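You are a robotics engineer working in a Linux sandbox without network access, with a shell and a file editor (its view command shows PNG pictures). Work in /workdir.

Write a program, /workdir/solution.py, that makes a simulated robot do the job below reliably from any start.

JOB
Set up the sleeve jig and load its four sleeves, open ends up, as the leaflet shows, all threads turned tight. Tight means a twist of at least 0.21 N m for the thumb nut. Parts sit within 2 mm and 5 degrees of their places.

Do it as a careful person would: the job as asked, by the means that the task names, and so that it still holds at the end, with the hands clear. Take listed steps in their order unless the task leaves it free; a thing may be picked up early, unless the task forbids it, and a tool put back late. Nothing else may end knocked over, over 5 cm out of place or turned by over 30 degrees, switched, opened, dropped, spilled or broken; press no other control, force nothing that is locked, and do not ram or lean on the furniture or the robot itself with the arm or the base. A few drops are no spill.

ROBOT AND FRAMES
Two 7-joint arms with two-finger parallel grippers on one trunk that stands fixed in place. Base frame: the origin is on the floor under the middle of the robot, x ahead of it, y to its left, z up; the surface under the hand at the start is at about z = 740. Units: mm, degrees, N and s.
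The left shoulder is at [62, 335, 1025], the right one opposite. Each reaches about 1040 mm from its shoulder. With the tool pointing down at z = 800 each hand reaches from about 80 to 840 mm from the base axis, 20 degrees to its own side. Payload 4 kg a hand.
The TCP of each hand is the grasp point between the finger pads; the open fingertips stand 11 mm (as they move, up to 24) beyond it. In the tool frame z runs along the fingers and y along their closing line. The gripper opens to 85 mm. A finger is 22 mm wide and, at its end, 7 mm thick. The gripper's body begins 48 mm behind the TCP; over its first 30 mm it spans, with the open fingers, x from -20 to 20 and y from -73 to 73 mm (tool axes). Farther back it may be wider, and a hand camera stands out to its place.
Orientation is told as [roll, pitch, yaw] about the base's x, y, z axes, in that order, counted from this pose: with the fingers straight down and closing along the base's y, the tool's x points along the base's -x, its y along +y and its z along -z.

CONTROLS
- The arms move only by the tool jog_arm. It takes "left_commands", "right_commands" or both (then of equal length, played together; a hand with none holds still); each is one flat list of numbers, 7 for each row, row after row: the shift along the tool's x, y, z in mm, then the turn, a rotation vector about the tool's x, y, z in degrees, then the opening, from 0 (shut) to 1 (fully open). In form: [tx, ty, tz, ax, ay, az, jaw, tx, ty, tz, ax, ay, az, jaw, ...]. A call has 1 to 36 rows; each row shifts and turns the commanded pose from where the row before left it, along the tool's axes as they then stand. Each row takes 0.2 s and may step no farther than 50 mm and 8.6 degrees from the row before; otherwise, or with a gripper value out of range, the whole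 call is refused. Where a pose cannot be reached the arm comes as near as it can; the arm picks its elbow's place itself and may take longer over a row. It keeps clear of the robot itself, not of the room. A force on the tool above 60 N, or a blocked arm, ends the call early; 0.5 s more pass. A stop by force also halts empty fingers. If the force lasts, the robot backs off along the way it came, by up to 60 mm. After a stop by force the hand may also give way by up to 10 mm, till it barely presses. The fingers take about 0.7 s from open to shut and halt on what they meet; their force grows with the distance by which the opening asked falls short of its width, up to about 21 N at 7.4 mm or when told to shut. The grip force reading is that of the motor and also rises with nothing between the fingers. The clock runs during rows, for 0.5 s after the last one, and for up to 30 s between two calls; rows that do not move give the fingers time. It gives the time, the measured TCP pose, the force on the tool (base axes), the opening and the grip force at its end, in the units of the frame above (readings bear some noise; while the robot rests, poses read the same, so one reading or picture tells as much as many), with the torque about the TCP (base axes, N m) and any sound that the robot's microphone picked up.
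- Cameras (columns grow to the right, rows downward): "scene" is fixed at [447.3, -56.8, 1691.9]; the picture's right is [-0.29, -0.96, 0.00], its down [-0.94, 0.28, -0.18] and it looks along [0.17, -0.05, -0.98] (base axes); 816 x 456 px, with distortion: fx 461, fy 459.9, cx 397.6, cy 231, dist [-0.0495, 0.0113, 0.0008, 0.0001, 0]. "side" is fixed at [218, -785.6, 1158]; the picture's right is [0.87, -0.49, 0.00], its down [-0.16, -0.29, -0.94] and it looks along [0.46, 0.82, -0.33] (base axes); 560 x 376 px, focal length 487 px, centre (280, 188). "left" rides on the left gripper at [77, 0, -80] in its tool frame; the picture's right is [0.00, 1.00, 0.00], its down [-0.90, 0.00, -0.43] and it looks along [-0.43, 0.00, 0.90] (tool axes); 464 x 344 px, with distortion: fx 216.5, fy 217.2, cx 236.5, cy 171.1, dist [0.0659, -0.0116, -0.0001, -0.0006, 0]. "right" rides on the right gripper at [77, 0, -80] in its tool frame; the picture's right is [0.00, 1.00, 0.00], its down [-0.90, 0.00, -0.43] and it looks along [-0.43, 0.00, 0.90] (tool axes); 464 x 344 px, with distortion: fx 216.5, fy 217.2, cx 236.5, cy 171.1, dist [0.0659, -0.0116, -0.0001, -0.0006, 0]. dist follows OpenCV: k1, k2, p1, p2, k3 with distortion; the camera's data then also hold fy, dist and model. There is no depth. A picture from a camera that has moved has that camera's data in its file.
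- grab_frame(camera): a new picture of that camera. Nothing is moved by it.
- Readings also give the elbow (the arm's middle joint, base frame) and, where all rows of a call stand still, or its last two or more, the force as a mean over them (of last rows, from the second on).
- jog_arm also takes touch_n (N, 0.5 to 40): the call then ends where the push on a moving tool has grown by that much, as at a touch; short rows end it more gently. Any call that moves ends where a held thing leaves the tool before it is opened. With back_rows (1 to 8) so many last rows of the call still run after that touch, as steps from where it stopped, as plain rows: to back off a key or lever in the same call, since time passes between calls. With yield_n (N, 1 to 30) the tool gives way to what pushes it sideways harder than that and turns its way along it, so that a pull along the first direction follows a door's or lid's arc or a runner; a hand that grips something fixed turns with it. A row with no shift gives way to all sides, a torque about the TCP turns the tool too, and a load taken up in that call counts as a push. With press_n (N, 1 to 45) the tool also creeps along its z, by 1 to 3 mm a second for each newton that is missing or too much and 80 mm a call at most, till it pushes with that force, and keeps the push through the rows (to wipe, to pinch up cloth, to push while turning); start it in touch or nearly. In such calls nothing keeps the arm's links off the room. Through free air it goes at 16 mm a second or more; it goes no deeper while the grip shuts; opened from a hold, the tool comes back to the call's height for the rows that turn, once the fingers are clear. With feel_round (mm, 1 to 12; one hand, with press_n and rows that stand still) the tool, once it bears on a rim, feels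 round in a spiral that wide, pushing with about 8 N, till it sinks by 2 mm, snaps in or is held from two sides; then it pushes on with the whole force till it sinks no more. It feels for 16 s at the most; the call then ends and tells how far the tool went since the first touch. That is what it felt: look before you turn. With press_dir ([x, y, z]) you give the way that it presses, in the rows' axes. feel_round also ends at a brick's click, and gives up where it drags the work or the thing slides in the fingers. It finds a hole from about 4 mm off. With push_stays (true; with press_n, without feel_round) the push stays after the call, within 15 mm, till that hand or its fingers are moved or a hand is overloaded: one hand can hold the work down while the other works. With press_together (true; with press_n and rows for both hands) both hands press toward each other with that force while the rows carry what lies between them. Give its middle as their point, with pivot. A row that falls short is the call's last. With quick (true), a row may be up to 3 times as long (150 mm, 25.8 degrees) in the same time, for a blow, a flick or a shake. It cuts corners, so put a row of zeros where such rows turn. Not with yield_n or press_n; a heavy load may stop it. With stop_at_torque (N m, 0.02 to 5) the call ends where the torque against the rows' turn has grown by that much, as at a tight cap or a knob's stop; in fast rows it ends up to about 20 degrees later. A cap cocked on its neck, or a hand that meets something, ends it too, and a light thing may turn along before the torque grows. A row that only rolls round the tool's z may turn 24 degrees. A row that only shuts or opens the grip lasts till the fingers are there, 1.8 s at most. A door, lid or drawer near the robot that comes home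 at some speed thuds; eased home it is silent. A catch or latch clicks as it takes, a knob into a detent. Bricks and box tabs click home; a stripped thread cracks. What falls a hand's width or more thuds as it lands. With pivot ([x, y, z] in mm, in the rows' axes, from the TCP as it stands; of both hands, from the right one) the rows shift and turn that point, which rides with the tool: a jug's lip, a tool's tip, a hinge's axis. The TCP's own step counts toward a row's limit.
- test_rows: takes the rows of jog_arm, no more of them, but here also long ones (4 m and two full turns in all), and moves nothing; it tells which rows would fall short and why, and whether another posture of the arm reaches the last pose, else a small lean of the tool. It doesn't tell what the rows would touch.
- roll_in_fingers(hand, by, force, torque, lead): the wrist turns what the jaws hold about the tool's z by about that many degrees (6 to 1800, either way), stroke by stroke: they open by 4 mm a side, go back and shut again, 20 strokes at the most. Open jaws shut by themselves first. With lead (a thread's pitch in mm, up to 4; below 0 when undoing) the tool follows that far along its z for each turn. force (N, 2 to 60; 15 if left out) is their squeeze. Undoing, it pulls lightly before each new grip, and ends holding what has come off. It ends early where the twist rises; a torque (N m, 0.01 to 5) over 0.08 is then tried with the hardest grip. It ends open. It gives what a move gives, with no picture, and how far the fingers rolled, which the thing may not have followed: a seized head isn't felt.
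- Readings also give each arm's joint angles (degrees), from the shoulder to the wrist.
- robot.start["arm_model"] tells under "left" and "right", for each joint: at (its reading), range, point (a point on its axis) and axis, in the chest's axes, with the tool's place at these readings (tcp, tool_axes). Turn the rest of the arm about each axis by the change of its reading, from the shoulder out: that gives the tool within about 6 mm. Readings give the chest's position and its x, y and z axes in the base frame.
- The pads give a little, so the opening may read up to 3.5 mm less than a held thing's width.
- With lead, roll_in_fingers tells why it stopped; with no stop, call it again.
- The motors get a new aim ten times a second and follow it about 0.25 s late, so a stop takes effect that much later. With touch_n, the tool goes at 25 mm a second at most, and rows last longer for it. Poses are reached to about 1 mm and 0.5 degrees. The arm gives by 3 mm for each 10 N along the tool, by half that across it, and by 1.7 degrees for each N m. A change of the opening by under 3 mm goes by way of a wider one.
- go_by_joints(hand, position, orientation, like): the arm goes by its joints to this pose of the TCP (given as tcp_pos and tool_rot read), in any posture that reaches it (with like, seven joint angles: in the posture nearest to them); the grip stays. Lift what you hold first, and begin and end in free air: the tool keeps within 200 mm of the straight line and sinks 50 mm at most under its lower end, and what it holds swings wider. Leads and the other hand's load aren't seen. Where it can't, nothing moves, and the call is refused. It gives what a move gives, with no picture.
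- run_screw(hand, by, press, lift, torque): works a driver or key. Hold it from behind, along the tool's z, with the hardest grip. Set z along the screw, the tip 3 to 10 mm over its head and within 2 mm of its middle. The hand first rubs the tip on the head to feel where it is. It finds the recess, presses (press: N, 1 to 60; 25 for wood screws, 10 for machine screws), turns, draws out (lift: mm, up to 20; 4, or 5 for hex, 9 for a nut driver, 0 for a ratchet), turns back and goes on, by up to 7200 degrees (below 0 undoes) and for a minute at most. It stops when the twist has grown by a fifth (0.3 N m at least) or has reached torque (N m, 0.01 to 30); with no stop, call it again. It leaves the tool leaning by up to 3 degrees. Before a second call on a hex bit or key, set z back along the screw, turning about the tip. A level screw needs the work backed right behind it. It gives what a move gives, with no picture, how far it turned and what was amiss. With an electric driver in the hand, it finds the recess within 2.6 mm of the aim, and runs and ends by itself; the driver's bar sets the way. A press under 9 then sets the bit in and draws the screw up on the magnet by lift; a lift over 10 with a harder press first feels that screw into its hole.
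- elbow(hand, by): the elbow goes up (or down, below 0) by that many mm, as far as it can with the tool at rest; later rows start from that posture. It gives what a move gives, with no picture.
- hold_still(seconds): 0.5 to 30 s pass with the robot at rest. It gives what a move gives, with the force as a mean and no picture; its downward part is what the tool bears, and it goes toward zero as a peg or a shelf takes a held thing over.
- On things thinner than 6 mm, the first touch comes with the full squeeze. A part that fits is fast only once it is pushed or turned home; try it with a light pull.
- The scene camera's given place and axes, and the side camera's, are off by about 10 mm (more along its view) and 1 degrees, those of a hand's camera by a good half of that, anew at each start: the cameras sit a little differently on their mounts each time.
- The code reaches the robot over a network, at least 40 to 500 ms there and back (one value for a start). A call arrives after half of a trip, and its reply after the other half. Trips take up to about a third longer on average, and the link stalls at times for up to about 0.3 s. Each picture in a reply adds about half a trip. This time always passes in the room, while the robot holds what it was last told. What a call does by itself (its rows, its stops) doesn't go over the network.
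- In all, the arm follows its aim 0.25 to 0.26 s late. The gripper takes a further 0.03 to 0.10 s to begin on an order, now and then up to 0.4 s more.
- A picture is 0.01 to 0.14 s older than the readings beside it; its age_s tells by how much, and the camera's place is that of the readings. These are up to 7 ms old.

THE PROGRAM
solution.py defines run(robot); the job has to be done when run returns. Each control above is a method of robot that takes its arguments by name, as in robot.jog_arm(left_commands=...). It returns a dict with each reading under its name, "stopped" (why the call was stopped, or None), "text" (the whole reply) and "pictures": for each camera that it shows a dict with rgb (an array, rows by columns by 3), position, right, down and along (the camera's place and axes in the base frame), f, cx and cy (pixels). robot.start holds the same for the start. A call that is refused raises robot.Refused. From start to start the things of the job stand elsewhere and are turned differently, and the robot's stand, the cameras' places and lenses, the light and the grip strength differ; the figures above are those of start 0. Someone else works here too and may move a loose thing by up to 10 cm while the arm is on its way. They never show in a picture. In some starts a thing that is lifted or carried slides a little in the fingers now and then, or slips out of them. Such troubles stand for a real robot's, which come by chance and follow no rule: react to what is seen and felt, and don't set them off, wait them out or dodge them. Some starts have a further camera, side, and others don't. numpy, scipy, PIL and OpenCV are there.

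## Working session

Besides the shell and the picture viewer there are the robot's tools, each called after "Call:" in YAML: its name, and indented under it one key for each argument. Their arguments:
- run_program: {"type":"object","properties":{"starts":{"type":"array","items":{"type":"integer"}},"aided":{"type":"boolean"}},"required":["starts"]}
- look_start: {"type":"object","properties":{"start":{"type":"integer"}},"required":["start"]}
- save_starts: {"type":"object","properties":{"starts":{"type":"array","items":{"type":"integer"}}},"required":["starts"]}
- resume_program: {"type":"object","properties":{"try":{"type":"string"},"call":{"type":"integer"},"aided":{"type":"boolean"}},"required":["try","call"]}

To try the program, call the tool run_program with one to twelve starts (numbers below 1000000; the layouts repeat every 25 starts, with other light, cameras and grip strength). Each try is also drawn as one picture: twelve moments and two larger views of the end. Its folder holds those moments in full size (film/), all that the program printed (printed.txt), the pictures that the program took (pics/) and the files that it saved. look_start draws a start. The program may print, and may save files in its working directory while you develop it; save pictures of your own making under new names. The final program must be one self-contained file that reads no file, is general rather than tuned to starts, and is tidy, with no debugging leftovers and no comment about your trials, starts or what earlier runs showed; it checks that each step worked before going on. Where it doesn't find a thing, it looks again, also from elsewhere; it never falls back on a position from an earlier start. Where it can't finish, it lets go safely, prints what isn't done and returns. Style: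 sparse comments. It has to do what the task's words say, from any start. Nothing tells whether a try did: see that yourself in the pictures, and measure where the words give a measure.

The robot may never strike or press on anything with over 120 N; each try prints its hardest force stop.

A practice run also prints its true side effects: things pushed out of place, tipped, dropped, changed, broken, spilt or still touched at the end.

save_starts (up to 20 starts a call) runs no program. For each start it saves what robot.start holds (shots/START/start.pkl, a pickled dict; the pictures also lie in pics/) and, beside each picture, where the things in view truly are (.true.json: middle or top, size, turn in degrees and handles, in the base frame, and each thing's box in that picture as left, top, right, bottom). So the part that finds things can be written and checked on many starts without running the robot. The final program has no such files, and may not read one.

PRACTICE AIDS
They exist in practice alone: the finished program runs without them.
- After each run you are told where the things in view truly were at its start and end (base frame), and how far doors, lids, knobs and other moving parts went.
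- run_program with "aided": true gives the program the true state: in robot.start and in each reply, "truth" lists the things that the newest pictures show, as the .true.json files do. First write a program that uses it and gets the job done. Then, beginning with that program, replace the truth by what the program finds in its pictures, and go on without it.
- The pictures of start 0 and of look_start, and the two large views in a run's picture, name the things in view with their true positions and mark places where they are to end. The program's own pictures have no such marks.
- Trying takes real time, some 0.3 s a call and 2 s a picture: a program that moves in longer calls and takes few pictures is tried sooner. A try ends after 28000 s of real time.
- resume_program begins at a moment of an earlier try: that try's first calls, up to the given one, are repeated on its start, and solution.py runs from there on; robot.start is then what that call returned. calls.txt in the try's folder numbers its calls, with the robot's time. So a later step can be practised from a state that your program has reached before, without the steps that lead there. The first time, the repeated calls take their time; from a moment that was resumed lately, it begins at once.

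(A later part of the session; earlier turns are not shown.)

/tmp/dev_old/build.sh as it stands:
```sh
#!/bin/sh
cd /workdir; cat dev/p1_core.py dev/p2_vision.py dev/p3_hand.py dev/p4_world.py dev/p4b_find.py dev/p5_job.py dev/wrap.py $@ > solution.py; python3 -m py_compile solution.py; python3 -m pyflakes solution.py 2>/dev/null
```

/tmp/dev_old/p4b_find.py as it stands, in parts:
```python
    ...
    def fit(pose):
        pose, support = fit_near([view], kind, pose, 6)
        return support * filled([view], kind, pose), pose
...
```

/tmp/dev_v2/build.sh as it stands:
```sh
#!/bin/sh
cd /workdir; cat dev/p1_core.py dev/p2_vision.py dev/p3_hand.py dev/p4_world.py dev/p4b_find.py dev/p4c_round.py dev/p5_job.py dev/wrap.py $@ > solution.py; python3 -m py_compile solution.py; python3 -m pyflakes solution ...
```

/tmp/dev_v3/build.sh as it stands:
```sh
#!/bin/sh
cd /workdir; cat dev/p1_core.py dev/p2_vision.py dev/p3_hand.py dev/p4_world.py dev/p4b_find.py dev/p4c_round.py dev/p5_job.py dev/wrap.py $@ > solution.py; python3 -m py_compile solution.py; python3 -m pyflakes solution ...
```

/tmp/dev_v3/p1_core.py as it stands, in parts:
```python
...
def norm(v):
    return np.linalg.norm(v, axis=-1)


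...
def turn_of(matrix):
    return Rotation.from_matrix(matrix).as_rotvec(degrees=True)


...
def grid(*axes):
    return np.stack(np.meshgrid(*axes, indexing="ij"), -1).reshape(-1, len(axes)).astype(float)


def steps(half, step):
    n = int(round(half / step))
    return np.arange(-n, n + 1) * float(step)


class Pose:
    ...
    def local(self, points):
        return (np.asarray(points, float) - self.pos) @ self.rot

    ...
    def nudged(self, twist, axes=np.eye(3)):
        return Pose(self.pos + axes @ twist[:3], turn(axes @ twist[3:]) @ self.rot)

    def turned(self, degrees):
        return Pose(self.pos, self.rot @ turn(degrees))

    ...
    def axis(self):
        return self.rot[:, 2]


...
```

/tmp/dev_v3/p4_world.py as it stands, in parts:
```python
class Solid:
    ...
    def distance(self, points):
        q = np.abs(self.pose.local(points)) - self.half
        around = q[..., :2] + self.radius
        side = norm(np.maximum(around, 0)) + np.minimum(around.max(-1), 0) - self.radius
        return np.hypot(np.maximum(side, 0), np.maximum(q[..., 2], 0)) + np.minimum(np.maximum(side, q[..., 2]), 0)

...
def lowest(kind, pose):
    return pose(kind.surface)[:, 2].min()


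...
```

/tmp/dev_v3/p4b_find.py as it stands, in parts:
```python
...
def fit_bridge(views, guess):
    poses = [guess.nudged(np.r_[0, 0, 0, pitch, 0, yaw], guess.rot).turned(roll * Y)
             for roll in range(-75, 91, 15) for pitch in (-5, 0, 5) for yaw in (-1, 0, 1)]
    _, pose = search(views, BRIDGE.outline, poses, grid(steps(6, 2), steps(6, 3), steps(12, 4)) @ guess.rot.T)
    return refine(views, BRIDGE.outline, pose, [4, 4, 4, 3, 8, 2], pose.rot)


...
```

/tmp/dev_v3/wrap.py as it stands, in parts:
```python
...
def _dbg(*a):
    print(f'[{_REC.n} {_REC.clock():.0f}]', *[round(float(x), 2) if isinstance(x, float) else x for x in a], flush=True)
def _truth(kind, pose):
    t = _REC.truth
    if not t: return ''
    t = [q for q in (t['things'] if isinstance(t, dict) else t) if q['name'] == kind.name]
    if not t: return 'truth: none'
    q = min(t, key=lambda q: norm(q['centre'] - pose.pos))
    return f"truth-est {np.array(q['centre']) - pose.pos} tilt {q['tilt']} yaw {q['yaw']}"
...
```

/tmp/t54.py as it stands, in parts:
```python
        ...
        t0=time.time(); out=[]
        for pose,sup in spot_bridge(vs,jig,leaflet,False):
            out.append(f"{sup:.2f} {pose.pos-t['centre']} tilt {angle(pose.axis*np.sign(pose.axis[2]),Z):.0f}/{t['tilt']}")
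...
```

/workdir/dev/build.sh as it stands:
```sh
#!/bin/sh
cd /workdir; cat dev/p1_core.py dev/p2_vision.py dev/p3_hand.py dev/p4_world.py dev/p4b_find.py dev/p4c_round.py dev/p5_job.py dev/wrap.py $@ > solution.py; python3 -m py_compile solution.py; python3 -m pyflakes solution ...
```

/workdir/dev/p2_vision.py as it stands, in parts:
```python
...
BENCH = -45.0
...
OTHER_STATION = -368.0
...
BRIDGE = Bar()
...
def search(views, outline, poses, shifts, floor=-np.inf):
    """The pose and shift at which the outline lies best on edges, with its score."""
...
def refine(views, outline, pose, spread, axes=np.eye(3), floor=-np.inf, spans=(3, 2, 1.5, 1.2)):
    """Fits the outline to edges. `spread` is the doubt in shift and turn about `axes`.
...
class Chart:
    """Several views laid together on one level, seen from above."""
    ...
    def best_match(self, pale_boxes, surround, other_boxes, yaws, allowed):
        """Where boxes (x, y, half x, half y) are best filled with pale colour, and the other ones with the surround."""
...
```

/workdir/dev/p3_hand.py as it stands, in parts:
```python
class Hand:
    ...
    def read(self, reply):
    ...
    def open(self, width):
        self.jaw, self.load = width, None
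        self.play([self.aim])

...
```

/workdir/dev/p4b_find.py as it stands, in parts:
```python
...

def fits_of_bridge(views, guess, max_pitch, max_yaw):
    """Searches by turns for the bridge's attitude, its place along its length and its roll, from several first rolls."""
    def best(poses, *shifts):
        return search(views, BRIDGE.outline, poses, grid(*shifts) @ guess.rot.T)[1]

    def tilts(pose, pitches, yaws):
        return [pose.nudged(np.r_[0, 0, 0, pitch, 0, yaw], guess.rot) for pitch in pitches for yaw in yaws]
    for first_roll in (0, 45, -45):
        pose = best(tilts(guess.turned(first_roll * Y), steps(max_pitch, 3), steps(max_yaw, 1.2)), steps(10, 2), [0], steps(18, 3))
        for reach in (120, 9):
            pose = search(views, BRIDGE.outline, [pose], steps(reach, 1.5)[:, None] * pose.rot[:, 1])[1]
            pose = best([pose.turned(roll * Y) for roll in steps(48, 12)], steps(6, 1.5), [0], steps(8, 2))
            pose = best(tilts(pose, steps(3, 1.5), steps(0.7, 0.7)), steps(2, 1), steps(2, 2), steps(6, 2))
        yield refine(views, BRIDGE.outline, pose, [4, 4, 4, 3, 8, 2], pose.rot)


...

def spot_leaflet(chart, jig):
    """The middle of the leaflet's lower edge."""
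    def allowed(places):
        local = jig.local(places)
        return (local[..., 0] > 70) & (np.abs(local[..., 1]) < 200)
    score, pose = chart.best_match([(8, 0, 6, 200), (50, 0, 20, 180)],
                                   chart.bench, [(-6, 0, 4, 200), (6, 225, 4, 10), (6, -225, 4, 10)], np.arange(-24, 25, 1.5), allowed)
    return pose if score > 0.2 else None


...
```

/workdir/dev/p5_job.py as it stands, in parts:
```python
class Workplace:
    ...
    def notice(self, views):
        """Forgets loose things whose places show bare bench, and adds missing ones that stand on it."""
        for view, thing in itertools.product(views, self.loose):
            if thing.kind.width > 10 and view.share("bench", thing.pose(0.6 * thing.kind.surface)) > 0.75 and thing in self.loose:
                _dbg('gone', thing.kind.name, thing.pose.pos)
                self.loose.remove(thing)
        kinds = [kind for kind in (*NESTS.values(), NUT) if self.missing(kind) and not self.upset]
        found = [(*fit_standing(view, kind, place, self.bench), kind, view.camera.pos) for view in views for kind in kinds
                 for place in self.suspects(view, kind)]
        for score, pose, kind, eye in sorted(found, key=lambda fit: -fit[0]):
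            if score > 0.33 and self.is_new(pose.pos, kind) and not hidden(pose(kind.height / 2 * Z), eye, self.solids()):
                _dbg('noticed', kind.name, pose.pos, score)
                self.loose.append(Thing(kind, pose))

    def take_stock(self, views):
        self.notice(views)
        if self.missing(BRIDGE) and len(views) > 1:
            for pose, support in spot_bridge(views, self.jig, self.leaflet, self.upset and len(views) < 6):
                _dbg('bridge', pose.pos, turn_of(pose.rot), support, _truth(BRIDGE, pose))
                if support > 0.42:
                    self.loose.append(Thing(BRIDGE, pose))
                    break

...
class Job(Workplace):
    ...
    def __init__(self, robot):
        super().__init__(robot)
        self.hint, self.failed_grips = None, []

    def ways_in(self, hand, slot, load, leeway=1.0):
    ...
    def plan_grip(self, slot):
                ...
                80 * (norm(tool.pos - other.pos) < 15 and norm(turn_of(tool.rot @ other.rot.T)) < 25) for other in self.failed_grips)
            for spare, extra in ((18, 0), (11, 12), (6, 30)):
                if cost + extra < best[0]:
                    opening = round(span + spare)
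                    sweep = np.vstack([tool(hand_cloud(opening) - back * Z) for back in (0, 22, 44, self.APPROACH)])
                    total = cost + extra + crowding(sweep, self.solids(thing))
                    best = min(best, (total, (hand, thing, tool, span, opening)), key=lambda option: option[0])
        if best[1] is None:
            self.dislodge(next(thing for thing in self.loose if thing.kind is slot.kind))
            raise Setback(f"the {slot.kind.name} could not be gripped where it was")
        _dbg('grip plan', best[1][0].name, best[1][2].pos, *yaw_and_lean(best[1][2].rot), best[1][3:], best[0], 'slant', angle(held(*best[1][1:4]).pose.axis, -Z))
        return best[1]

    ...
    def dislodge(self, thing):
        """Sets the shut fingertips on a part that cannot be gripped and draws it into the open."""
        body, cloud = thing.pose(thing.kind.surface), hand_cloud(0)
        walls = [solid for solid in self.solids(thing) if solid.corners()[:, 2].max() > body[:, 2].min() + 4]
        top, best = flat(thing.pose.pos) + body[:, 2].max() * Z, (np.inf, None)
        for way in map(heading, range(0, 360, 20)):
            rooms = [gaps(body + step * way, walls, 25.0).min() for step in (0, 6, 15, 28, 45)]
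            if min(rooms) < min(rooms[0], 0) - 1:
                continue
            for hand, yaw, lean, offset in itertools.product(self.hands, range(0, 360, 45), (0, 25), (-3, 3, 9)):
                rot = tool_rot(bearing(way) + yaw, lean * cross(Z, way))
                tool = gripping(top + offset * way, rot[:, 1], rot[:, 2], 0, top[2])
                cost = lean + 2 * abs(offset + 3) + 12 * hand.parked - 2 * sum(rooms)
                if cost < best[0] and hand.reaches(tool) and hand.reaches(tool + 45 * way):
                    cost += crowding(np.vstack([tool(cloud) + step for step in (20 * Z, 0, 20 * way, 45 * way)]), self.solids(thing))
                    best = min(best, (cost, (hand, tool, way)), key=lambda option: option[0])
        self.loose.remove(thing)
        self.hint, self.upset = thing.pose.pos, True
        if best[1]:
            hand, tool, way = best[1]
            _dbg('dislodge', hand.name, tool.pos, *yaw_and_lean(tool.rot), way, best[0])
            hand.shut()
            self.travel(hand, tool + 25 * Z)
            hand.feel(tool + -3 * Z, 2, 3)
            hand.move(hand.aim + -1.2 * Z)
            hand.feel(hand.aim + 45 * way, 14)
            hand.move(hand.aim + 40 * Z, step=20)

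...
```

```bash
cd /workdir && python3 - <<'E'
p='dev/p4b_find.py'; s=open(p).read()
a=s.index('def fits_of_bridge'); b=s.index('def spot_leaflet')
s=s[:a]+'''def fit_bridge(views, guess, bench, max_pitch, max_yaw):
    """Searches by turns for the bridge's attitude, its place along its length and its roll. Returns a score and the pose."""
    def best(poses, *shifts):
        return search(views, BRIDGE.outline, poses, grid(*shifts) @ guess.rot.T)[1]

    def tilts(pose, pitches, yaws):
        return [pose.nudged(np.r_[0, 0, 0, pitch, 0, yaw], guess.rot) for pitch in pitches for yaw in yaws]
    fits = [(0.0, guess)]
    for first_roll in (0, 45, -45):
        pose = best(tilts(guess.turned(first_roll * Y), steps(max_pitch, 3), steps(max_yaw, 1.2)), steps(10, 2), [0], steps(18, 3))
        for reach in (120, 9):
            pose = search(views, BRIDGE.outline, [pose], steps(reach, 1.5)[:, None] * pose.rot[:, 1])[1]
            pose = best([pose.turned(roll * Y) for roll in steps(48, 12)], steps(6, 1.5), [0], steps(8, 2))
            pose = best(tilts(pose, steps(3, 1.5), steps(0.7, 0.7)), steps(2, 1), steps(2, 2), steps(6, 2))
        pose, support = refine(views, BRIDGE.outline, pose, [4, 4, 4, 3, 8, 2], pose.rot)
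        if lowest(BRIDGE, pose) > bench - 5:
            fits.append((support * (0.8 + 0.2 * abs(pose.axis[2])), pose))
    return max(fits, key=lambda fit: fit[0])


def spot_bridge(views, jig, leaflet, fallen):
    """Fits of the bridge as it lies on the mat, or, if it has fallen, on the jig."""
    def allowed(places):
        return (leaflet.distance(places) > 12) & (jig.local(places)[..., 1] > OTHER_STATION)
    body, around = [(0, 0, 9, 135)], [(-24, 0, 4, 135), (24, 0, 4, 135), (0, 156, 12, 5), (0, -156, 12, 5)]
    bench, yaws = jig.pos[2] + BENCH, np.arange(-90, 90, 2)
    chart = Chart(views, jig.pos, bench + 20)
    score, guess = chart.best_match(body, chart.bench, around, yaws, allowed)
    if score > 0.25:
        yield fit_bridge(views, guess, bench, 6, 2.4)
    for level in (60, 30) if fallen else ():
        chart = Chart(views, jig.pos, bench + level, 330)
        yield fit_bridge(views, chart.best_match(body, 1 - chart.pale, around, yaws, allowed)[1], bench, 21, 6)


'''+s[b:]
open(p,'w').write(s)
p='/tmp/t54.py'; s=open(p).read()
s=s.replace("for pose,sup in spot","for sup,pose in spot")
open(p,'w').write(s)
p='dev/p5_job.py'; s=open(p).read()
s=s.replace('''            for pose, support in spot_bridge(views, self.jig, self.leaflet, self.upset and len(views) < 6):
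                _dbg('bridge', pose.pos, turn_of(pose.rot), support, _truth(BRIDGE, pose))
                if support > 0.42:''','''            for score, pose in spot_bridge(views, self.jig, self.leaflet, self.upset and len(views) < 6):
                _dbg('bridge', pose.pos, turn_of(pose.rot), score, _truth(BRIDGE, pose))
                if score > 0.4:''')
s=s.replace('''        self.hint, self.failed_grips = None, []
''','''        self.hint, self.failed_grips, self.awkward = None, [], []
''')
s=s.replace('''            self.dislodge(next(thing for thing in self.loose if thing.kind is slot.kind))
            raise''','''            thing = next(thing for thing in self.loose if thing.kind is slot.kind)
            if any(norm(thing.pose.pos - place) < 8 for place in self.awkward):
                self.dislodge(thing)
            self.loose.remove(thing)
            self.awkward.append(thing.pose.pos)
            self.hint, self.upset = thing.pose.pos, True
            raise''')
s=s.replace('''        self.loose.remove(thing)
        self.hint, self.upset = thing.pose.pos, True
        if best[1]:''','''        if best[1]:''')
open(p,'w').write(s)
E
sed -n '/def dislodge/,/def sight/p' dev/p5_job.py; sed -n '/^\[95/,/^\[108/p' runs/013_start49/printed.txt | cut -c1-100;  sed -n 100,110p runs/013_start49/calls.log | cut -c1-250
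```

```text
    def dislodge(self, thing):
        """Sets the shut fingertips on a part that cannot be gripped and draws it into the open."""
        body, cloud = thing.pose(thing.kind.surface), hand_cloud(0)
        walls = [solid for solid in self.solids(thing) if solid.corners()[:, 2].max() > body[:, 2].min() + 4]
        top, best = flat(thing.pose.pos) + body[:, 2].max() * Z, (np.inf, None)
        for way in map(heading, range(0, 360, 20)):
            rooms = [gaps(body + step * way, walls, 25.0).min() for step in (0, 6, 15, 28, 45)]
            if min(rooms) < min(rooms[0], 0) - 1:
                continue
            for hand, yaw, lean, offset in itertools.product(self.hands, range(0, 360, 45), (0, 25), (-3, 3, 9)):
                rot = tool_rot(bearing(way) + yaw, lean * cross(Z, way))
                tool = gripping(top + offset * way, rot[:, 1], rot[:, 2], 0, top[2])
                cost = lean + 2 * abs(offset + 3) + 12 * hand.parked - 2 * sum(rooms)
                if cost < best[0] and hand.reaches(tool) and hand.reaches(tool + 45 * way):
                    cost += crowding(np.vstack([tool(cloud) + step for step in (20 * Z, 0, 20 * way, 45 * way)]), self.solids(thing))
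                    best = min(best, (cost, (hand, tool, way)), key=lambda option: option[0])
        if best[1]:
            hand, tool, way = best[1]
            _dbg('dislodge', hand.name, tool.pos, *yaw_and_lean(tool.rot), way, best[0])
            hand.shut()
            self.travel(hand, tool + 25 * Z)
            hand.feel(tool + -3 * Z, 2, 3)
            hand.move(hand.aim + -1.2 * Z)
            hand.feel(hand.aim + 45 * way, 14)
            hand.move(hand.aim + 40 * Z, step=20)

    def sight(self, hand, slot):
100 r grab_frame 
101 238.6 r jog_  [534.4 0.5 975.6] [-0.2 0.0 -89.9] F [0.1 0.5 1.1] Tz 0.02 o 0.0 j7 38.9 
102 242.5 r jog_  [664.7 -219.8 824.6] [0.0 0.0 -0.2] F [-1.2 -0.6 0.1] Tz 0.01 o 0.0 j7 142.2 
103 245.7 r jog_ {'touch_n': 2} [664.8 -221.4 798.3] [0.0 0.0 -0.3] F [0.2 -0.1 0.7] Tz 0.01 o 0.0 j7 141.5 
104 246.9 r jog_  [664.9 -221.2 797.2] [0.0 0.0 -0.2] F [0.4 -0.9 0.3] Tz 0.0 o 0.0 j7 141.4 
105 249.9 r jog_ {'touch_n': 14} [709.9 -220.6 797.6] [0.0 0.0 -0.2] F [-0.3 0.0 0.5] Tz 0.0 o 0.0 j7 148.4 
106 251.3 r jog_  [709.3 -221.7 838.0] [0.0 -0.1 0.2] F [0.4 0.0 1.1] Tz 0.01 o 0.0 j7 149.4 
107 252.2 r jog_  [709.3 -221.7 837.8] [0.0 -0.1 0.2] F [0.8 -0.1 -0.9] Tz 0.02 o 8.1 j7 149.4 
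108 254.2 r jog_  [709.4 -221.6 887.4] [0.0 -0.1 0.2] F [0.7 -0.6 -0.2] Tz 0.01 o 8.1 j7 151.6 
109 258.1 r jog_  [614.6 -220.8 975.3] [0.2 0.0 -90.1] F [0.0 -0.2 0.0] Tz 0.0 o 85.4 j7 60.4 
110 r grab_frame 
```

```bash
cd /workdir && sh dev/build.sh && R=$(ls runs | grep -E "^(009|013)"); echo $R | xargs -P 2 -n 3 python3 /tmp/t54.py 2>&1 | sort
```

```text
(no output)
```

Call:
run_program:
  starts: [27,28,32,34,36,37,38,40,42,45,46,48]
  aided: true

```text
start 27: the program ran to its end; ended at 1189 s after 393 calls; force stops 0; side effects: none; picture: runs/014_start27/film.png
truly, at the start (base frame, mm): blue nest middle [662.0, -26.0, 753.0], turned 170.0 degrees; aluminium sleeve middle [543.0, -465.0, 778.0], turned 90.0 degrees; red nest middle [443.0, -168.0, 753.0], turned 79.0 degrees; copper sleeve middle [543.0, -425.0, 778.0], turned 90.0 degrees; blue nest middle [499.0, 170.0, 753.0], turned 180.0 degrees; aluminium sleeve middle [587.0, -425.0, 778.0], turned 90.0 degrees; red nest middle [493.0, -32.0, 753.0], turned -12.0 degrees; copper sleeve middle [587.0, -465.0, 778.0], turned 90.0 degrees; guide bridge middle [675.0, -221.0, 759.0], turned -99.0 degrees; thumb nut middle [485.0, 14.0, 748.0], turned -15.0 degrees; thumb nut middle [434.0, -29.0, 748.0], turned 174.0 degrees; leaflet middle [846.0, -215.0, 873.0], turned -86.0 degrees
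truly, at the end (base frame, mm): blue nest middle [555.0, -249.0, 786.0], turned 155.0 degrees; aluminium sleeve middle [555.0, -249.0, 813.0], turned 59.0 degrees; red nest middle [555.0, -294.0, 786.0], turned 64.0 degrees; copper sleeve middle [556.0, -189.0, 813.0], turned 120.0 degrees; blue nest middle [555.0, -146.0, 786.0], turned 165.0 degrees; aluminium sleeve middle [556.0, -146.0, 813.0], turned 120.0 degrees; red nest middle [555.0, -190.0, 786.0], turned 30.0 degrees; copper sleeve middle [555.0, -294.0, 813.0], turned 105.0 degrees; guide bridge middle [555.0, -220.0, 814.0], turned -90.0 degrees; thumb nut middle [555.0, -92.0, 827.0], turned -122.0 degrees; thumb nut middle [555.0, -348.0, 827.0], turned 31.0 degrees; gripper body middle [548.0, -615.0, 769.0], turned -90.0 degrees; gripper body middle [548.0, -695.0, 769.0], turned -90.0 degrees; centring bush middle [495.0, -760.0, 749.0], turned 90.0 degrees
 262.56 slant 90.0
[343 1054] examined aluminium sleeve [502.9  33.8 744.1] [ 0.8 -0.6 -0. ] 0.27 1.0 truth-est [ 0.1 -1.8 -0.1] tilt 90 yaw -130.0
aluminium sleeve 30 mm right of the middle: the aluminium sleeve is not as it was seen
[345 1057] ----- aluminium sleeve 30 mm right of the middle
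[347 1062] hole aluminium sleeve 0.17 0.0
[347 1062] hole aluminium sleeve 0.21 0.0
[347 1062] hole aluminium sleeve 0.18 0.0
[347 1062] hole aluminium sleeve 0.14 0.0
[355 1082] inspected aluminium sleeve [500.1  34.6 742.8] [502.2  33.2 744.1] [-0.8  0.6  0. ] 0.21 truth-est [ 0.8 -1.2 -0.1] tilt 90 yaw -130.0
[355 1082] ends [0.0, 0.0]
[357 1092] ends [np.float64(1.2052346524417743), 0.0]
[359 1100] ends [np.float64(1.2052346524417743), np.float64(-0.852666940519014)]
[359 1100] rests [502.2  33.2 744.1] [-0.8  0.6  0. ] truth-est [ 0.8 -1.2 -0.1] tilt 90 yaw -130.0
[359 1100] grip plan right [477.5  54.2 766.1] 139.49 [-27.3 -31.9   0. ] (7.4, 25) 31.88 slant 48.0
[361 1104] examined aluminium sleeve [501.4  32.7 744.1] [-0.8  0.7 -0. ] 0.16 0.99 truth-est [ 1.6 -0.7 -0.1] tilt 90 yaw -130.0
aluminium sleeve 30 mm right of the middle: the aluminium sleeve is not as it was seen
[363 1108] ----- aluminium sleeve 30 mm right of the middle
[365 1114] hole aluminium sleeve 0.19 0.0
[365 1114] hole aluminium sleeve 0.21 0.0
[365 1114] hole aluminium sleeve 0.16 0.0
[365 1114] hole aluminium sleeve 0.12 0.0
[373 1132] inspected aluminium sleeve [499.9  34.6 742.2] [502.7  33.2 744.1] [-0.8  0.6 -0. ] 0.23 truth-est [ 0.3 -1.2 -0.1] tilt 90 yaw -130.0
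[373 1132] ends [0.0, 0.0]
[375 1141] ends [np.float64(1.2686297025645608), 0.0]
[377 1149] ends [np.float64(1.2686297025645608), np.float64(-1.0054291732604672)]
[377 1149] rests [502.7  33.2 744.1] [-0.8  0.6 -0. ] truth-est [ 0.3 -1.2 -0.1] tilt 90 yaw -130.0
[377 1149] grip plan right [478.1  54.3 766.1] -40.5 [-27.3 -32.    0. ] (7.4, 25) 35.78 slant 48.0
[379 1158] examined aluminium sleeve [501.9  33.5 744.1] [-0.8  0.6 -0. ] 0.46 0.99 truth-est [ 1.1 -1.5 -0.1] tilt 90 yaw -130.0
[387 1174] kept 0.61 slid 0.75 [ 8.2 -0.  -0.6] [-0.  13.9 -0. ] 19.04
[387 1174] held aluminium sleeve [-0.   0.6 -0. ] [ 0.  -0.6  0. ] truth-est [ 0.7  0.1 -1.7] tilt 0 yaw 59.0 jig [-0.3 -0.   0. ] 0.01 0.95
[389 1180] gap 1.61 [-0.9 -0.4  0.6]
[392 1183] seated? aluminium sleeve 30 mm right of the middle [-0.1  0.6 -3.2] 0.41 0.98 open 1.23 truth-est [ 0.2 -0.2  3.1] tilt 0 yaw 59.0
The jig is set up and loaded.
real time 1505 cpu 164

start 28: the program ran to its end; ended at 822 s after 255 calls; force stops 0; side effects: none; picture: runs/014_start28/film.png
truly, at the start (base frame, mm): blue nest middle [661.0, 79.0, 753.0], turned -100.0 degrees; aluminium sleeve middle [643.0, -415.0, 778.0], turned 90.0 degrees; red nest middle [841.0, 2.0, 753.0], turned 49.0 degrees; copper sleeve middle [643.0, -375.0, 778.0], turned 90.0 degrees; blue nest middle [721.0, 40.0, 753.0], turned 33.0 degrees; aluminium sleeve middle [687.0, -375.0, 778.0], turned 90.0 degrees; red nest middle [668.0, 31.0, 753.0], turned -135.0 degrees; copper sleeve middle [687.0, -415.0, 778.0], turned 90.0 degrees; guide bridge middle [789.0, -154.0, 759.0], turned -92.0 degrees; thumb nut middle [611.0, 42.0, 748.0], turned 104.0 degrees; thumb nut middle [519.0, -202.0, 748.0], turned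 98.0 degrees
truly, at the end (base frame, mm): blue nest middle [655.0, -96.0, 786.0], turned -115.0 degrees; aluminium sleeve middle [656.0, -200.0, 814.0], turned 105.0 degrees; red nest middle [655.0, -244.0, 786.0], turned 33.0 degrees; copper sleeve middle [655.0, -140.0, 813.0], turned 96.0 degrees; blue nest middle [655.0, -200.0, 786.0], turned 17.0 degrees; aluminium sleeve middle [655.0, -96.0, 813.0], turned 120.0 degrees; red nest middle [655.0, -140.0, 786.0], turned -159.0 degrees; copper sleeve middle [656.0, -244.0, 813.0], turned 105.0 degrees; guide bridge middle [655.0, -170.0, 814.0], turned -90.0 degrees; thumb nut middle [655.0, -42.0, 827.0], turned -23.0 degrees; thumb nut middle [655.0, -298.0, 827.0], turned 47.0 degrees; gripper body middle [648.0, -565.0, 769.0], turned -90.0 degrees
687.8 -375.1  779.5] [-0. -0.  1.] 0.56 0.81 truth-est [-0.8  0.1 -1.5] tilt 0 yaw 90.0
[192 698] kept 0.5 slid 0.52 [-0.6 -0.6  0. ] [ 0.  -0.2 -0. ] 0.32
[192 698] held aluminium sleeve [-0.3 -0.6 -0.2] [-0.3 -0.5  0. ] truth-est [-0.4 -0.7 -0.7] tilt 0 yaw 120.0 jig [-0.2  0.5  0. ] -0.16 0.99
[194 704] gap 0.7 [-0.3  0.   0.8]
[197 708] seated? aluminium sleeve 74 mm left of the middle [ 0.6 -0.1 -0.1] 0.62 0.98 open 1.72 truth-est [-1.  -0.  -0.7] tilt 0 yaw 120.0
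[197 708] ----- copper sleeve 30 mm left of the middle
[197 708] grip plan right [ 643.9 -374.9  818.6] 90.0 [-0.  0.  0.] (7.4, 25) 64.6 slant 0.0
[199 713] examined copper sleeve [ 643.6 -375.   779.5] [-0. -0.  1.] 0.61 0.76 truth-est [-0.6  0.  -1.5] tilt 0 yaw 90.0
[208 730] kept 0.38 slid 0.41 [-12.6  -0.1   0.6] [  0.2 -28.9   0.1] 31.69
[208 730] held copper sleeve [-0.4 -0.6 -0.2] [-0.1 -0.2 -0. ] truth-est [-0.   0.1 -0.8] tilt 0 yaw 96.0 jig [ 0.1  0.3 -0. ] -0.22 0.92
[211 738] gap 0.32 [0.5 0.6 0.2]
[214 741] seated? copper sleeve 30 mm left of the middle [ 0.2 -0.1 -0.1] 0.56 0.92 open 2.03 truth-est [-0.6 -0.  -0.7] tilt 0 yaw 96.0
[214 741] ----- aluminium sleeve 30 mm right of the middle
[214 741] grip plan right [ 643.7 -414.9  818.6] 90.0 [-0.  0.  0.] (7.4, 25) 76.54 slant 0.0
[216 746] examined aluminium sleeve [ 643.6 -415.   779.5] [-0. -0.  1.] 0.61 0.69 truth-est [-0.6  0.  -1.5] tilt 0 yaw 90.0
[224 762] kept 0.61 slid 0.62 [-0.6 -0.6 -0. ] [ 0.1 -0.9  0. ] 1.11
[224 762] held aluminium sleeve [-0.1 -0.6 -0.1] [-0.1 -0.1 -0. ] truth-est [-0.3 -0.1 -0.9] tilt 0 yaw 105.0 jig [ 0.3  0.1 -0. ] -0.2 0.95
[229 772] gap 0.78 [0.9 0.4 0.2]
[232 776] seated? aluminium sleeve 30 mm right of the middle [ 0.7  0.  -0.5] 0.56 0.94 open 1.78 truth-est [ 0.1 -0.1  0.7] tilt 0 yaw 105.0
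[232 776] ----- copper sleeve 74 mm right of the middle
[232 776] grip plan right [ 687.7 -415.   818.6] 90.0 [-0.  0.  0.] (7.4, 25) 76.05 slant 0.0
[234 780] examined copper sleeve [ 687.7 -415.1  779.5] [-0. -0.  1.] 0.73 0.73 truth-est [-0.7  0.1 -1.5] tilt 0 yaw 90.0
[245 799] kept 0.54 slid 0.56 [-0.6 -0.4  0. ] [-0.  -0.3 -0. ] 0.39
[245 799] held copper sleeve [-0.3 -0.4 -0.2] [ 0.1 -0.3  0. ] truth-est [-0.6 -0.  -1.6] tilt 0 yaw 105.0 jig [ 0.6 -0.1  0. ] -0.16 0.88
[251 811] gap 0.99 [-0.3  0.7 -0.4]
[254 815] seated? copper sleeve 74 mm right of the middle [ 0.9  0.  -1. ] 0.69 0.9 open 2.06 truth-est [ 0.  -0.1  0.2] tilt 0 yaw 105.0
The jig is set up and loaded.
real time 1096 cpu 61

start 32: the program ran to its end; ended at 863 s after 253 calls; force stops 0; side effects: none; picture: runs/014_start32/film.png
truly, at the start (base frame, mm): blue nest middle [642.0, -172.0, 753.0], turned 52.0 degrees; aluminium sleeve middle [543.0, -415.0, 778.0], turned 90.0 degrees; red nest middle [474.0, -117.0, 753.0], turned 113.0 degrees; copper sleeve middle [543.0, -375.0, 778.0], turned 90.0 degrees; blue nest middle [487.0, 92.0, 753.0], turned -44.0 degrees; aluminium sleeve middle [587.0, -375.0, 778.0], turned 90.0 degrees; red nest middle [351.0, -26.0, 753.0], turned -60.0 degrees; copper sleeve middle [587.0, -415.0, 778.0], turned 90.0 degrees; guide bridge middle [705.0, -151.0, 759.0], turned -90.0 degrees; thumb nut middle [721.0, 70.0, 748.0], turned -27.0 degrees; thumb nut middle [544.0, 179.0, 748.0], turned -125.0 degrees; gripper body middle [548.0, -565.0, 769.0], turned -90.0 degrees; leaflet middle [849.0, -182.0, 873.0], turned -94.0 degrees
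truly, at the end (base frame, mm): blue nest middle [555.0, -200.0, 786.0], turned 52.0 degrees; aluminium sleeve middle [555.0, -200.0, 813.0], turned 120.0 degrees; red nest middle [555.0, -244.0, 786.0], turned 112.0 degrees; copper sleeve middle [555.0, -140.0, 813.0], turned 121.0 degrees; blue nest middle [555.0, -96.0, 786.0], turned -60.0 degrees; aluminium sleeve middle [556.0, -96.0, 813.0], turned 121.0 degrees; red nest middle [555.0, -140.0, 786.0], turned -31.0 degrees; copper sleeve middle [555.0, -244.0, 813.0], turned 105.0 degrees; guide bridge middle [555.0, -169.0, 814.0], turned -90.0 degrees; thumb nut middle [555.0, -298.0, 827.0], turned 167.0 degrees; thumb nut middle [555.0, -42.0, 827.0], turned 110.0 degrees; gripper body middle [548.0, -565.0, 769.0], turned -90.0 degrees; gripper body middle [548.0, -645.0, 769.0], turned -90.0 degrees; centring bush middle [495.0, -710.0, 749.0], turned 90.0 degrees; centring bush middle [550.0, -710.0, 749.0], turned 90.0 degrees
aluminium sleeve [ 586.5 -375.1  778.5] [-0.  0.  1.] 0.38 1.0 truth-est [ 0.5  0.1 -0.5] tilt 0 yaw 90.0
[197 746] kept 0.31 slid 0.32 [5.5 0.  1.1] [ 0.3 14.8 -0. ] 17.02
[197 746] held aluminium sleeve [-0.2  0.2 -0.1] [-0.4 -0.8 -0. ] truth-est [ 0.2  0.2 -0.3] tilt 0 yaw 120.0 jig [-0.2  0.4 -0. ] 0.06 0.9
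[199 753] gap 0.8 [ 0.1 -0.5  0.8]
[202 757] seated? aluminium sleeve 74 mm left of the middle [ 0.2 -0.1 -0.5] 0.48 0.98 open 1.35 truth-est [1.5 0.4 0.7] tilt 0 yaw 121.0
[202 757] ----- copper sleeve 30 mm left of the middle
[202 757] grip plan right [ 542.8 -375.5  817.6] 90.0 [-0. -0.  0.] (7.4, 25) 64.52 slant 0.0
[204 762] examined copper sleeve [ 542.8 -375.7  778.5] [-0. -0.  1.] 0.42 0.74 truth-est [ 0.2  0.7 -0.5] tilt 0 yaw 90.0
[212 778] kept 0.36 slid 0.41 [-0.7  0.2 -1.1] [-0.1 -1.  -0. ] 1.25
[212 778] held copper sleeve [-0.6  0.2 -0.3] [-0.3 -0.   0. ] truth-est [ 0.5  0.2 -0. ] tilt 1 yaw 121.0 jig [-0.1  0.3  0. ] 0.03 0.78
[214 785] gap 0.89 [-0.3  0.1  0.8]
[217 789] seated? copper sleeve 30 mm left of the middle [-0.2 -0.3  0.4] 0.42 0.87 open 1.45 truth-est [ 0.9  0.6 -0.1] tilt 0 yaw 121.0
[217 789] ----- aluminium sleeve 30 mm right of the middle
[217 789] grip plan right [ 542.9 -415.5  817.6] 90.0 [-0. -0.  0.] (7.4, 25) 76.46 slant 0.0
[219 793] examined aluminium sleeve [ 542.6 -415.4  778.5] [-0.  0.  1.] 0.41 0.92 truth-est [ 0.4  0.4 -0.5] tilt 0 yaw 90.0
[228 810] kept 0.33 slid 0.37 [-0.7  0.3 -0. ] [-0.2 -0.6 -0. ] 0.74
[228 810] held aluminium sleeve [-0.3  0.2 -0.2] [-0.2 -0.5 -0. ] truth-est [ 0.2 -0.1 -0.1] tilt 0 yaw 120.0 jig [ 0.1  0.2 -0. ] 0.04 0.89
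[234 822] gap 0.99 [ 0.5 -0.2  0. ]
[237 826] seated? aluminium sleeve 30 mm right of the middle [ 0.1 -0.4  0.7] 0.41 0.98 open 1.58 truth-est [ 0.4  0.7 -0.5] tilt 0 yaw 120.0
[237 826] ----- copper sleeve 74 mm right of the middle
[237 826] grip plan right [ 586.9 -415.3  817.6] 90.0 [-0. -0.  0.] (7.4, 25) 76.1 slant 0.0
[239 830] examined copper sleeve [ 586.6 -415.4  778.5] [-0. -0.  1.] 0.64 0.63 truth-est [ 0.4  0.4 -0.5] tilt 0 yaw 90.0
[247 846] kept 0.4 slid 0.47 [5.6 0.  1.3] [ 0.7 13.7 -0.1] 16.64
[247 846] held copper sleeve [-0.2  0.3 -0.1] [-0.5 -0.4 -0. ] truth-est [ 0.3 -0.3  0.2] tilt 0 yaw 105.0 jig [-0.   0.1  0. ] 0.05 0.88
[249 852] gap 0.78 [0. 0. 0.]
[252 856] seated? copper sleeve 74 mm right of the middle [-0.1 -0.2 -1.1] 0.52 0.85 open 1.35 truth-est [0.6 0.5 1.4] tilt 0 yaw 105.0
The jig is set up and loaded.
real time 1171 cpu 80

start 34: the program ran to its end; ended at 804 s after 291 calls; force stops 0; side effects: none; picture: runs/014_start34/film.png
truly, at the start (base frame, mm): blue nest middle [614.0, 179.0, 753.0], turned -80.0 degrees; aluminium sleeve middle [593.0, -365.0, 778.0], turned 90.0 degrees; red nest middle [681.0, -18.0, 753.0], turned -83.0 degrees; copper sleeve middle [593.0, -325.0, 778.0], turned 90.0 degrees; blue nest middle [505.0, -6.0, 753.0], turned 86.0 degrees; aluminium sleeve middle [637.0, -325.0, 778.0], turned 90.0 degrees; red nest middle [674.0, 68.0, 753.0], turned -61.0 degrees; copper sleeve middle [637.0, -365.0, 778.0], turned 90.0 degrees; guide bridge middle [740.0, -101.0, 759.0], turned -86.0 degrees; thumb nut middle [697.0, 170.0, 748.0], turned -37.0 degrees; thumb nut middle [537.0, 254.0, 748.0], turned 105.0 degrees; leaflet middle [924.0, -120.0, 873.0], turned -90.0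 degrees
truly, at the end (base frame, mm): blue nest middle [605.0, -46.0, 786.0], turned -96.0 degrees; aluminium sleeve middle [606.0, -150.0, 813.0], turned 105.0 degrees; red nest middle [605.0, -194.0, 786.0], turned -83.0 degrees; copper sleeve middle [605.0, -90.0, 813.0], turned 120.0 degrees; blue nest middle [605.0, -150.0, 786.0], turned 69.0 degrees; aluminium sleeve middle [604.0, -45.0, 813.0], turned 120.0 degrees; red nest middle [605.0, -90.0, 786.0], turned -75.0 degrees; copper sleeve middle [605.0, -194.0, 813.0], turned 105.0 degrees; guide bridge middle [605.0, -121.0, 814.0], turned -90.0 degrees; thumb nut middle [605.0, -248.0, 827.0], turned 142.0 degrees; thumb nut middle [605.0, 8.0, 827.0], turned 42.0 degrees; gripper body middle [598.0, -515.0, 769.0], turned -90.0 degrees; centring bush middle [545.0, -660.0, 749.0], turned 90.0 degrees; gripper body middle [598.0, -595.0, 769.0], turned -90.0 degrees; centring bush middle [600.0, -660.0, 749.0], turned 90.0 degrees

[219 690] gap 0.69 [-0.2 -0.7  0. ]
[222 693] seated? aluminium sleeve 74 mm left of the middle [-0.5 -0.   3.6] 0.44 0.98 open 1.34 truth-est [-0.8  1.  -3.2] tilt 0 yaw 120.0
[222 693] ----- copper sleeve 30 mm left of the middle
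[222 693] grip plan right [ 593.4 -324.8  817.4] 90.0 [-0. -0.  0.] (7.4, 25) 64.53 slant 0.0
[224 697] examined copper sleeve [ 593.5 -324.5  778.3] [0. 0. 1.] 0.8 0.76 truth-est [-0.5 -0.5 -0.3] tilt 0 yaw 90.0
[233 712] kept 0.37 slid 0.56 [-0.6  0.   2. ] [-0.1 -1.3 -0. ] 3.18
[233 712] held copper sleeve [-0.6  0.   2. ] [-0.2 -1.1 -0. ] truth-est [ 0.9 -0.8  2.8] tilt 1 yaw 120.0 jig [-0.  0. -0.] -0.02 0.88
[239 722] gap -1.55 [-0.3 -0.1  0.5]
[242 725] seated? copper sleeve 30 mm left of the middle [-0.3 -0.  -3.1] 0.54 0.96 open 1.62 truth-est [0.  0.  3.5] tilt 0 yaw 120.0
[242 725] ----- aluminium sleeve 30 mm right of the middle
[242 725] grip plan right [ 593.4 -364.8  817.4] 90.0 [-0. -0.  0.] (7.4, 25) 76.44 slant 0.0
[244 729] examined aluminium sleeve [ 593.5 -364.8  778.3] [-0.  0.  1.] 0.45 0.86 truth-est [-0.5 -0.2 -0.3] tilt 0 yaw 90.0
[253 743] kept 0.57 slid 0.65 [-0.4 -0.   1.8] [-0.  -0.9  0. ] 2.67
[253 743] held aluminium sleeve [-0.1 -0.  -0.1] [-0.1  0.8  0. ] truth-est [0.3 0.  0.8] tilt 0 yaw 105.0 jig [ 0.1 -0.2  0. ] -0.01 0.91
[255 749] gap 0.42 [ 0.5 -0.3  0.5]
[258 752] seated? aluminium sleeve 30 mm right of the middle [0.3 0.3 1.7] 0.4 0.97 open 1.13 truth-est [ 0.4 -0.3 -1.2] tilt 0 yaw 105.0
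[258 752] ----- copper sleeve 74 mm right of the middle
[258 752] grip plan right [ 637.4 -364.8  817.4] 90.0 [-0. -0.  0.] (7.4, 25) 76.02 slant 0.0
[260 756] examined copper sleeve [ 637.2 -364.5  778.3] [-0.  0.  1.] 0.58 0.72 truth-est [-0.2 -0.5 -0.3] tilt 0 yaw 90.0
[270 771] kept 0.38 slid 0.56 [ 2.6 -0.2  3.9] [ 0.2  6.4 -0. ] 9.01
[270 771] held copper sleeve [ 2.6 -0.2  3.9] [ 0.   6.5 -0. ] truth-est [-0.2  2.   4.5] tilt 0 yaw 105.0 jig [ 0.1 -0.6  0. ] -0.0 0.84
[276 778] gap 34.33 [0.  0.1 0.2]
[277 780] gap 34.33 [0.4 0.4 0. ]
[281 784] kept 0.44 slid 0.75 [-3.8 -0.  -0.9] [-0.1 -7.7  0. ] 9.0
[281 784] held copper sleeve [-3.8 -0.  -0.9] [-0.2 -7.4  0. ] truth-est [ 0.5 -2.1  2.8] tilt 7 yaw 105.0 jig [ 0.1 -0.2  0. ] 0.01 0.89
[286 792] gap 12.91 [-1.7  1.7  0.1]
[287 794] gap -2.29 [-0.2  3.   3.9]
[290 798] seated? copper sleeve 74 mm right of the middle [0.1 0.4 0.9] 0.46 0.82 open 0.64 truth-est [-0.3 -0.4 -0.5] tilt 0 yaw 105.0
The jig is set up and loaded.
real time 1110 cpu 66

start 36: the program ran to its end; ended at 1000 s after 420 calls; force stops 4, the hardest at 61 N; side effects: none; picture: runs/014_start36/film.png
truly, at the start (base frame, mm): blue nest middle [488.0, 111.0, 753.0], turned -124.0 degrees; aluminium sleeve middle [593.0, -265.0, 778.0], turned 90.0 degrees; red nest middle [596.0, 159.0, 753.0], turned 6.0 degrees; copper sleeve middle [593.0, -225.0, 778.0], turned 90.0 degrees; blue nest middle [692.0, 258.0, 753.0], turned -134.0 degrees; aluminium sleeve middle [637.0, -225.0, 778.0], turned 90.0 degrees; red nest middle [688.0, -7.0, 753.0], turned -23.0 degrees; copper sleeve middle [637.0, -265.0, 778.0], turned 90.0 degrees; guide bridge middle [762.0, -106.0, 758.0], turned -93.0 degrees; thumb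 nut middle [358.0, 172.0, 748.0], turned -77.0 degrees; thumb nut middle [643.0, 213.0, 748.0], turned -179.0 degrees
truly, at the end (base frame, mm): blue nest middle [605.0, -50.0, 786.0], turned -140.0 degrees; aluminium sleeve middle [593.0, -265.0, 778.0], turned 90.0 degrees; red nest middle [605.0, 10.0, 786.0], turned -9.0 degrees; copper sleeve middle [593.0, -225.0, 778.0], turned 90.0 degrees; blue nest middle [605.0, 54.0, 786.0], turned -148.0 degrees; red nest middle [605.0, -94.0, 786.0], turned -23.0 degrees; copper sleeve middle [637.0, -265.0, 778.0], turned 90.0 degrees; guide bridge middle [604.0, -20.0, 814.0], turned -90.0 degrees; thumb nut middle [605.0, -148.0, 831.0], turned -151.0 degrees; thumb nut middle [605.0, 108.0, 827.0], turned 117.0 degrees; centring bush middle [545.0, -560.0, 749.0], turned 90.0 degrees; gripper body middle [598.0, -415.0, 769.0], turned -90.0 degrees; gripper body middle [598.0, -495.0, 769.0], turned -90.0 degrees; centring bush middle [600.0, -560.0, 749.0], turned 90.0 degrees
an right [ 604. -148.  849.] -172.67 [ 2.2 -1.7  0. ] (28.0, 46) 43.8 slant 0.0
[367 900] examined thumb nut [ 604.3 -147.4  831.7] [-0. -0.  1.] 0.65 0.98 truth-est [ 0.7 -0.6 -0.7] tilt 0 yaw -116.0
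thumb nut 128 mm right of the middle: the right hand was stopped: stopped in row 8 (right hand): the arm was blocked; the commanded pose is now the measured one
[377 913] kept 0.58 slid 0.58 [ 0.1 -0.7  0.9] [ 0.   2.5 -0. ] 1.43
[377 913] set aside 0 [440.4   8.8 740.1] -150.0 [-0.3  0.9  0. ]
the thumb nut slipped out of the fingers
[378 916] ----- thumb nut 128 mm right of the middle
[386 934] inspected thumb nut [ 604.8 -147.4  834.8] [ 604.5 -147.   831.4] [ 0.  -0.1  1. ] 0.38 truth-est [ 0.5 -1.  -0.4] tilt 0 yaw -133.0
[386 934] rests [ 604.5 -147.   831.4] [ 0.  -0.1  1. ] truth-est [ 0.5 -1.  -0.4] tilt 0 yaw -133.0
[386 934] grip plan right [ 604.5 -148.8  848.7] 91.15 [ 6.2  0.1 -0. ] (28.0, 46) 48.37 slant 0.0
[388 942] examined thumb nut [ 604.7 -145.6  831.4] [ 0.  -0.1  1. ] 0.49 0.97 truth-est [ 0.3 -2.4 -0.4] tilt 0 yaw -133.0
thumb nut 128 mm right of the middle: the right hand was stopped: stopped in row 8 (right hand): the arm was blocked; the commanded pose is now the measured one
[396 953] kept 0.6 slid 0.7 [ 0.5 -0.1  2. ] [ 0.   4.8 -0. ] 3.66
[396 953] set aside 0 [440.4   8.8 740.1] 120.0 [ 0.   0.1 -0. ]
the thumb nut slipped out of the fingers
[397 956] ----- thumb nut 128 mm right of the middle
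[405 976] inspected thumb nut [ 604.6 -147.4  833.9] [ 604.6 -147.2  831.6] [0. 0. 1.] 0.45 truth-est [ 0.4 -0.8  0.4] tilt 0 yaw -89.0
[405 976] rests [ 604.6 -147.2  831.6] [0. 0. 1.] truth-est [ 0.4 -0.8  0.4] tilt 0 yaw -89.0
[405 976] grip plan right [ 605.  -146.8  848.9] -179.98 [-1.4  1.2  0. ] (28.0, 46) 41.6 slant 0.0
[407 981] examined thumb nut [ 604.1 -147.5  831.6] [0. 0. 1.] 0.67 0.98 truth-est [ 0.9 -0.5  0.4] tilt 0 yaw -89.0
thumb nut 128 mm right of the middle: the right hand was stopped: stopped in row 8 (right hand): the arm was blocked; the commanded pose is now the measured one
[418 994] kept 0.51 slid 0.57 [ 0.4 -0.2  1. ] [ 0.   7.5 -0. ] 4.11
[418 994] set aside 0 [440.4   8.8 740.1] -150.0 [-0.1  0.5  0. ]
the thumb nut slipped out of the fingers
This step could not be finished.
Not done: thumb nut 128 mm right of the middle; aluminium sleeve 74 mm left of the middle; copper sleeve 30 mm left of the middle; aluminium sleeve 30 mm right of the middle; copper sleeve 74 mm right of the middle
real time 1272 cpu 107

start 37: the program ran to its end; ended at 733 s after 245 calls; force stops 0; side effects: none; picture: runs/014_start37/film.png
truly, at the start (base frame, mm): blue nest middle [512.0, -167.0, 753.0], turned -13.0 degrees; aluminium sleeve middle [593.0, -365.0, 778.0], turned 90.0 degrees; red nest middle [720.0, 137.0, 753.0], turned 25.0 degrees; copper sleeve middle [593.0, -325.0, 778.0], turned 90.0 degrees; blue nest middle [701.0, 207.0, 753.0], turned -156.0 degrees; aluminium sleeve middle [637.0, -325.0, 778.0], turned 90.0 degrees; red nest middle [433.0, -107.0, 753.0], turned -121.0 degrees; copper sleeve middle [637.0, -365.0, 778.0], turned 90.0 degrees; guide bridge middle [736.0, -136.0, 759.0], turned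 -86.0 degrees; thumb nut middle [395.0, -8.0, 748.0], turned -110.0 degrees; thumb nut middle [457.0, 228.0, 748.0], turned 85.0 degrees
truly, at the end (base frame, mm): blue nest middle [605.0, -150.0, 786.0], turned -13.0 degrees; aluminium sleeve middle [605.0, -151.0, 813.0], turned 105.0 degrees; red nest middle [605.0, -90.0, 786.0], turned 9.0 degrees; copper sleeve middle [605.0, -90.0, 813.0], turned 120.0 degrees; blue nest middle [605.0, -46.0, 786.0], turned 172.0 degrees; aluminium sleeve middle [605.0, -46.0, 813.0], turned 121.0 degrees; red nest middle [605.0, -194.0, 786.0], turned -137.0 degrees; copper sleeve middle [605.0, -194.0, 813.0], turned 105.0 degrees; guide bridge middle [605.0, -121.0, 814.0], turned -90.0 degrees; thumb nut middle [605.0, -248.0, 827.0], turned -162.0 degrees; thumb nut middle [605.0, 8.0, 827.0], turned -40.0 degrees; gripper body middle [598.0, -515.0, 769.0], turned -90.0 degrees; centring bush middle [545.0, -660.0, 749.0], turned 90.0 degrees; gripper body middle [598.0, -595.0, 769.0], turned -90.0 degrees; centring bush middle [600.0, -660.0, 749.0], turned 90.0 degrees
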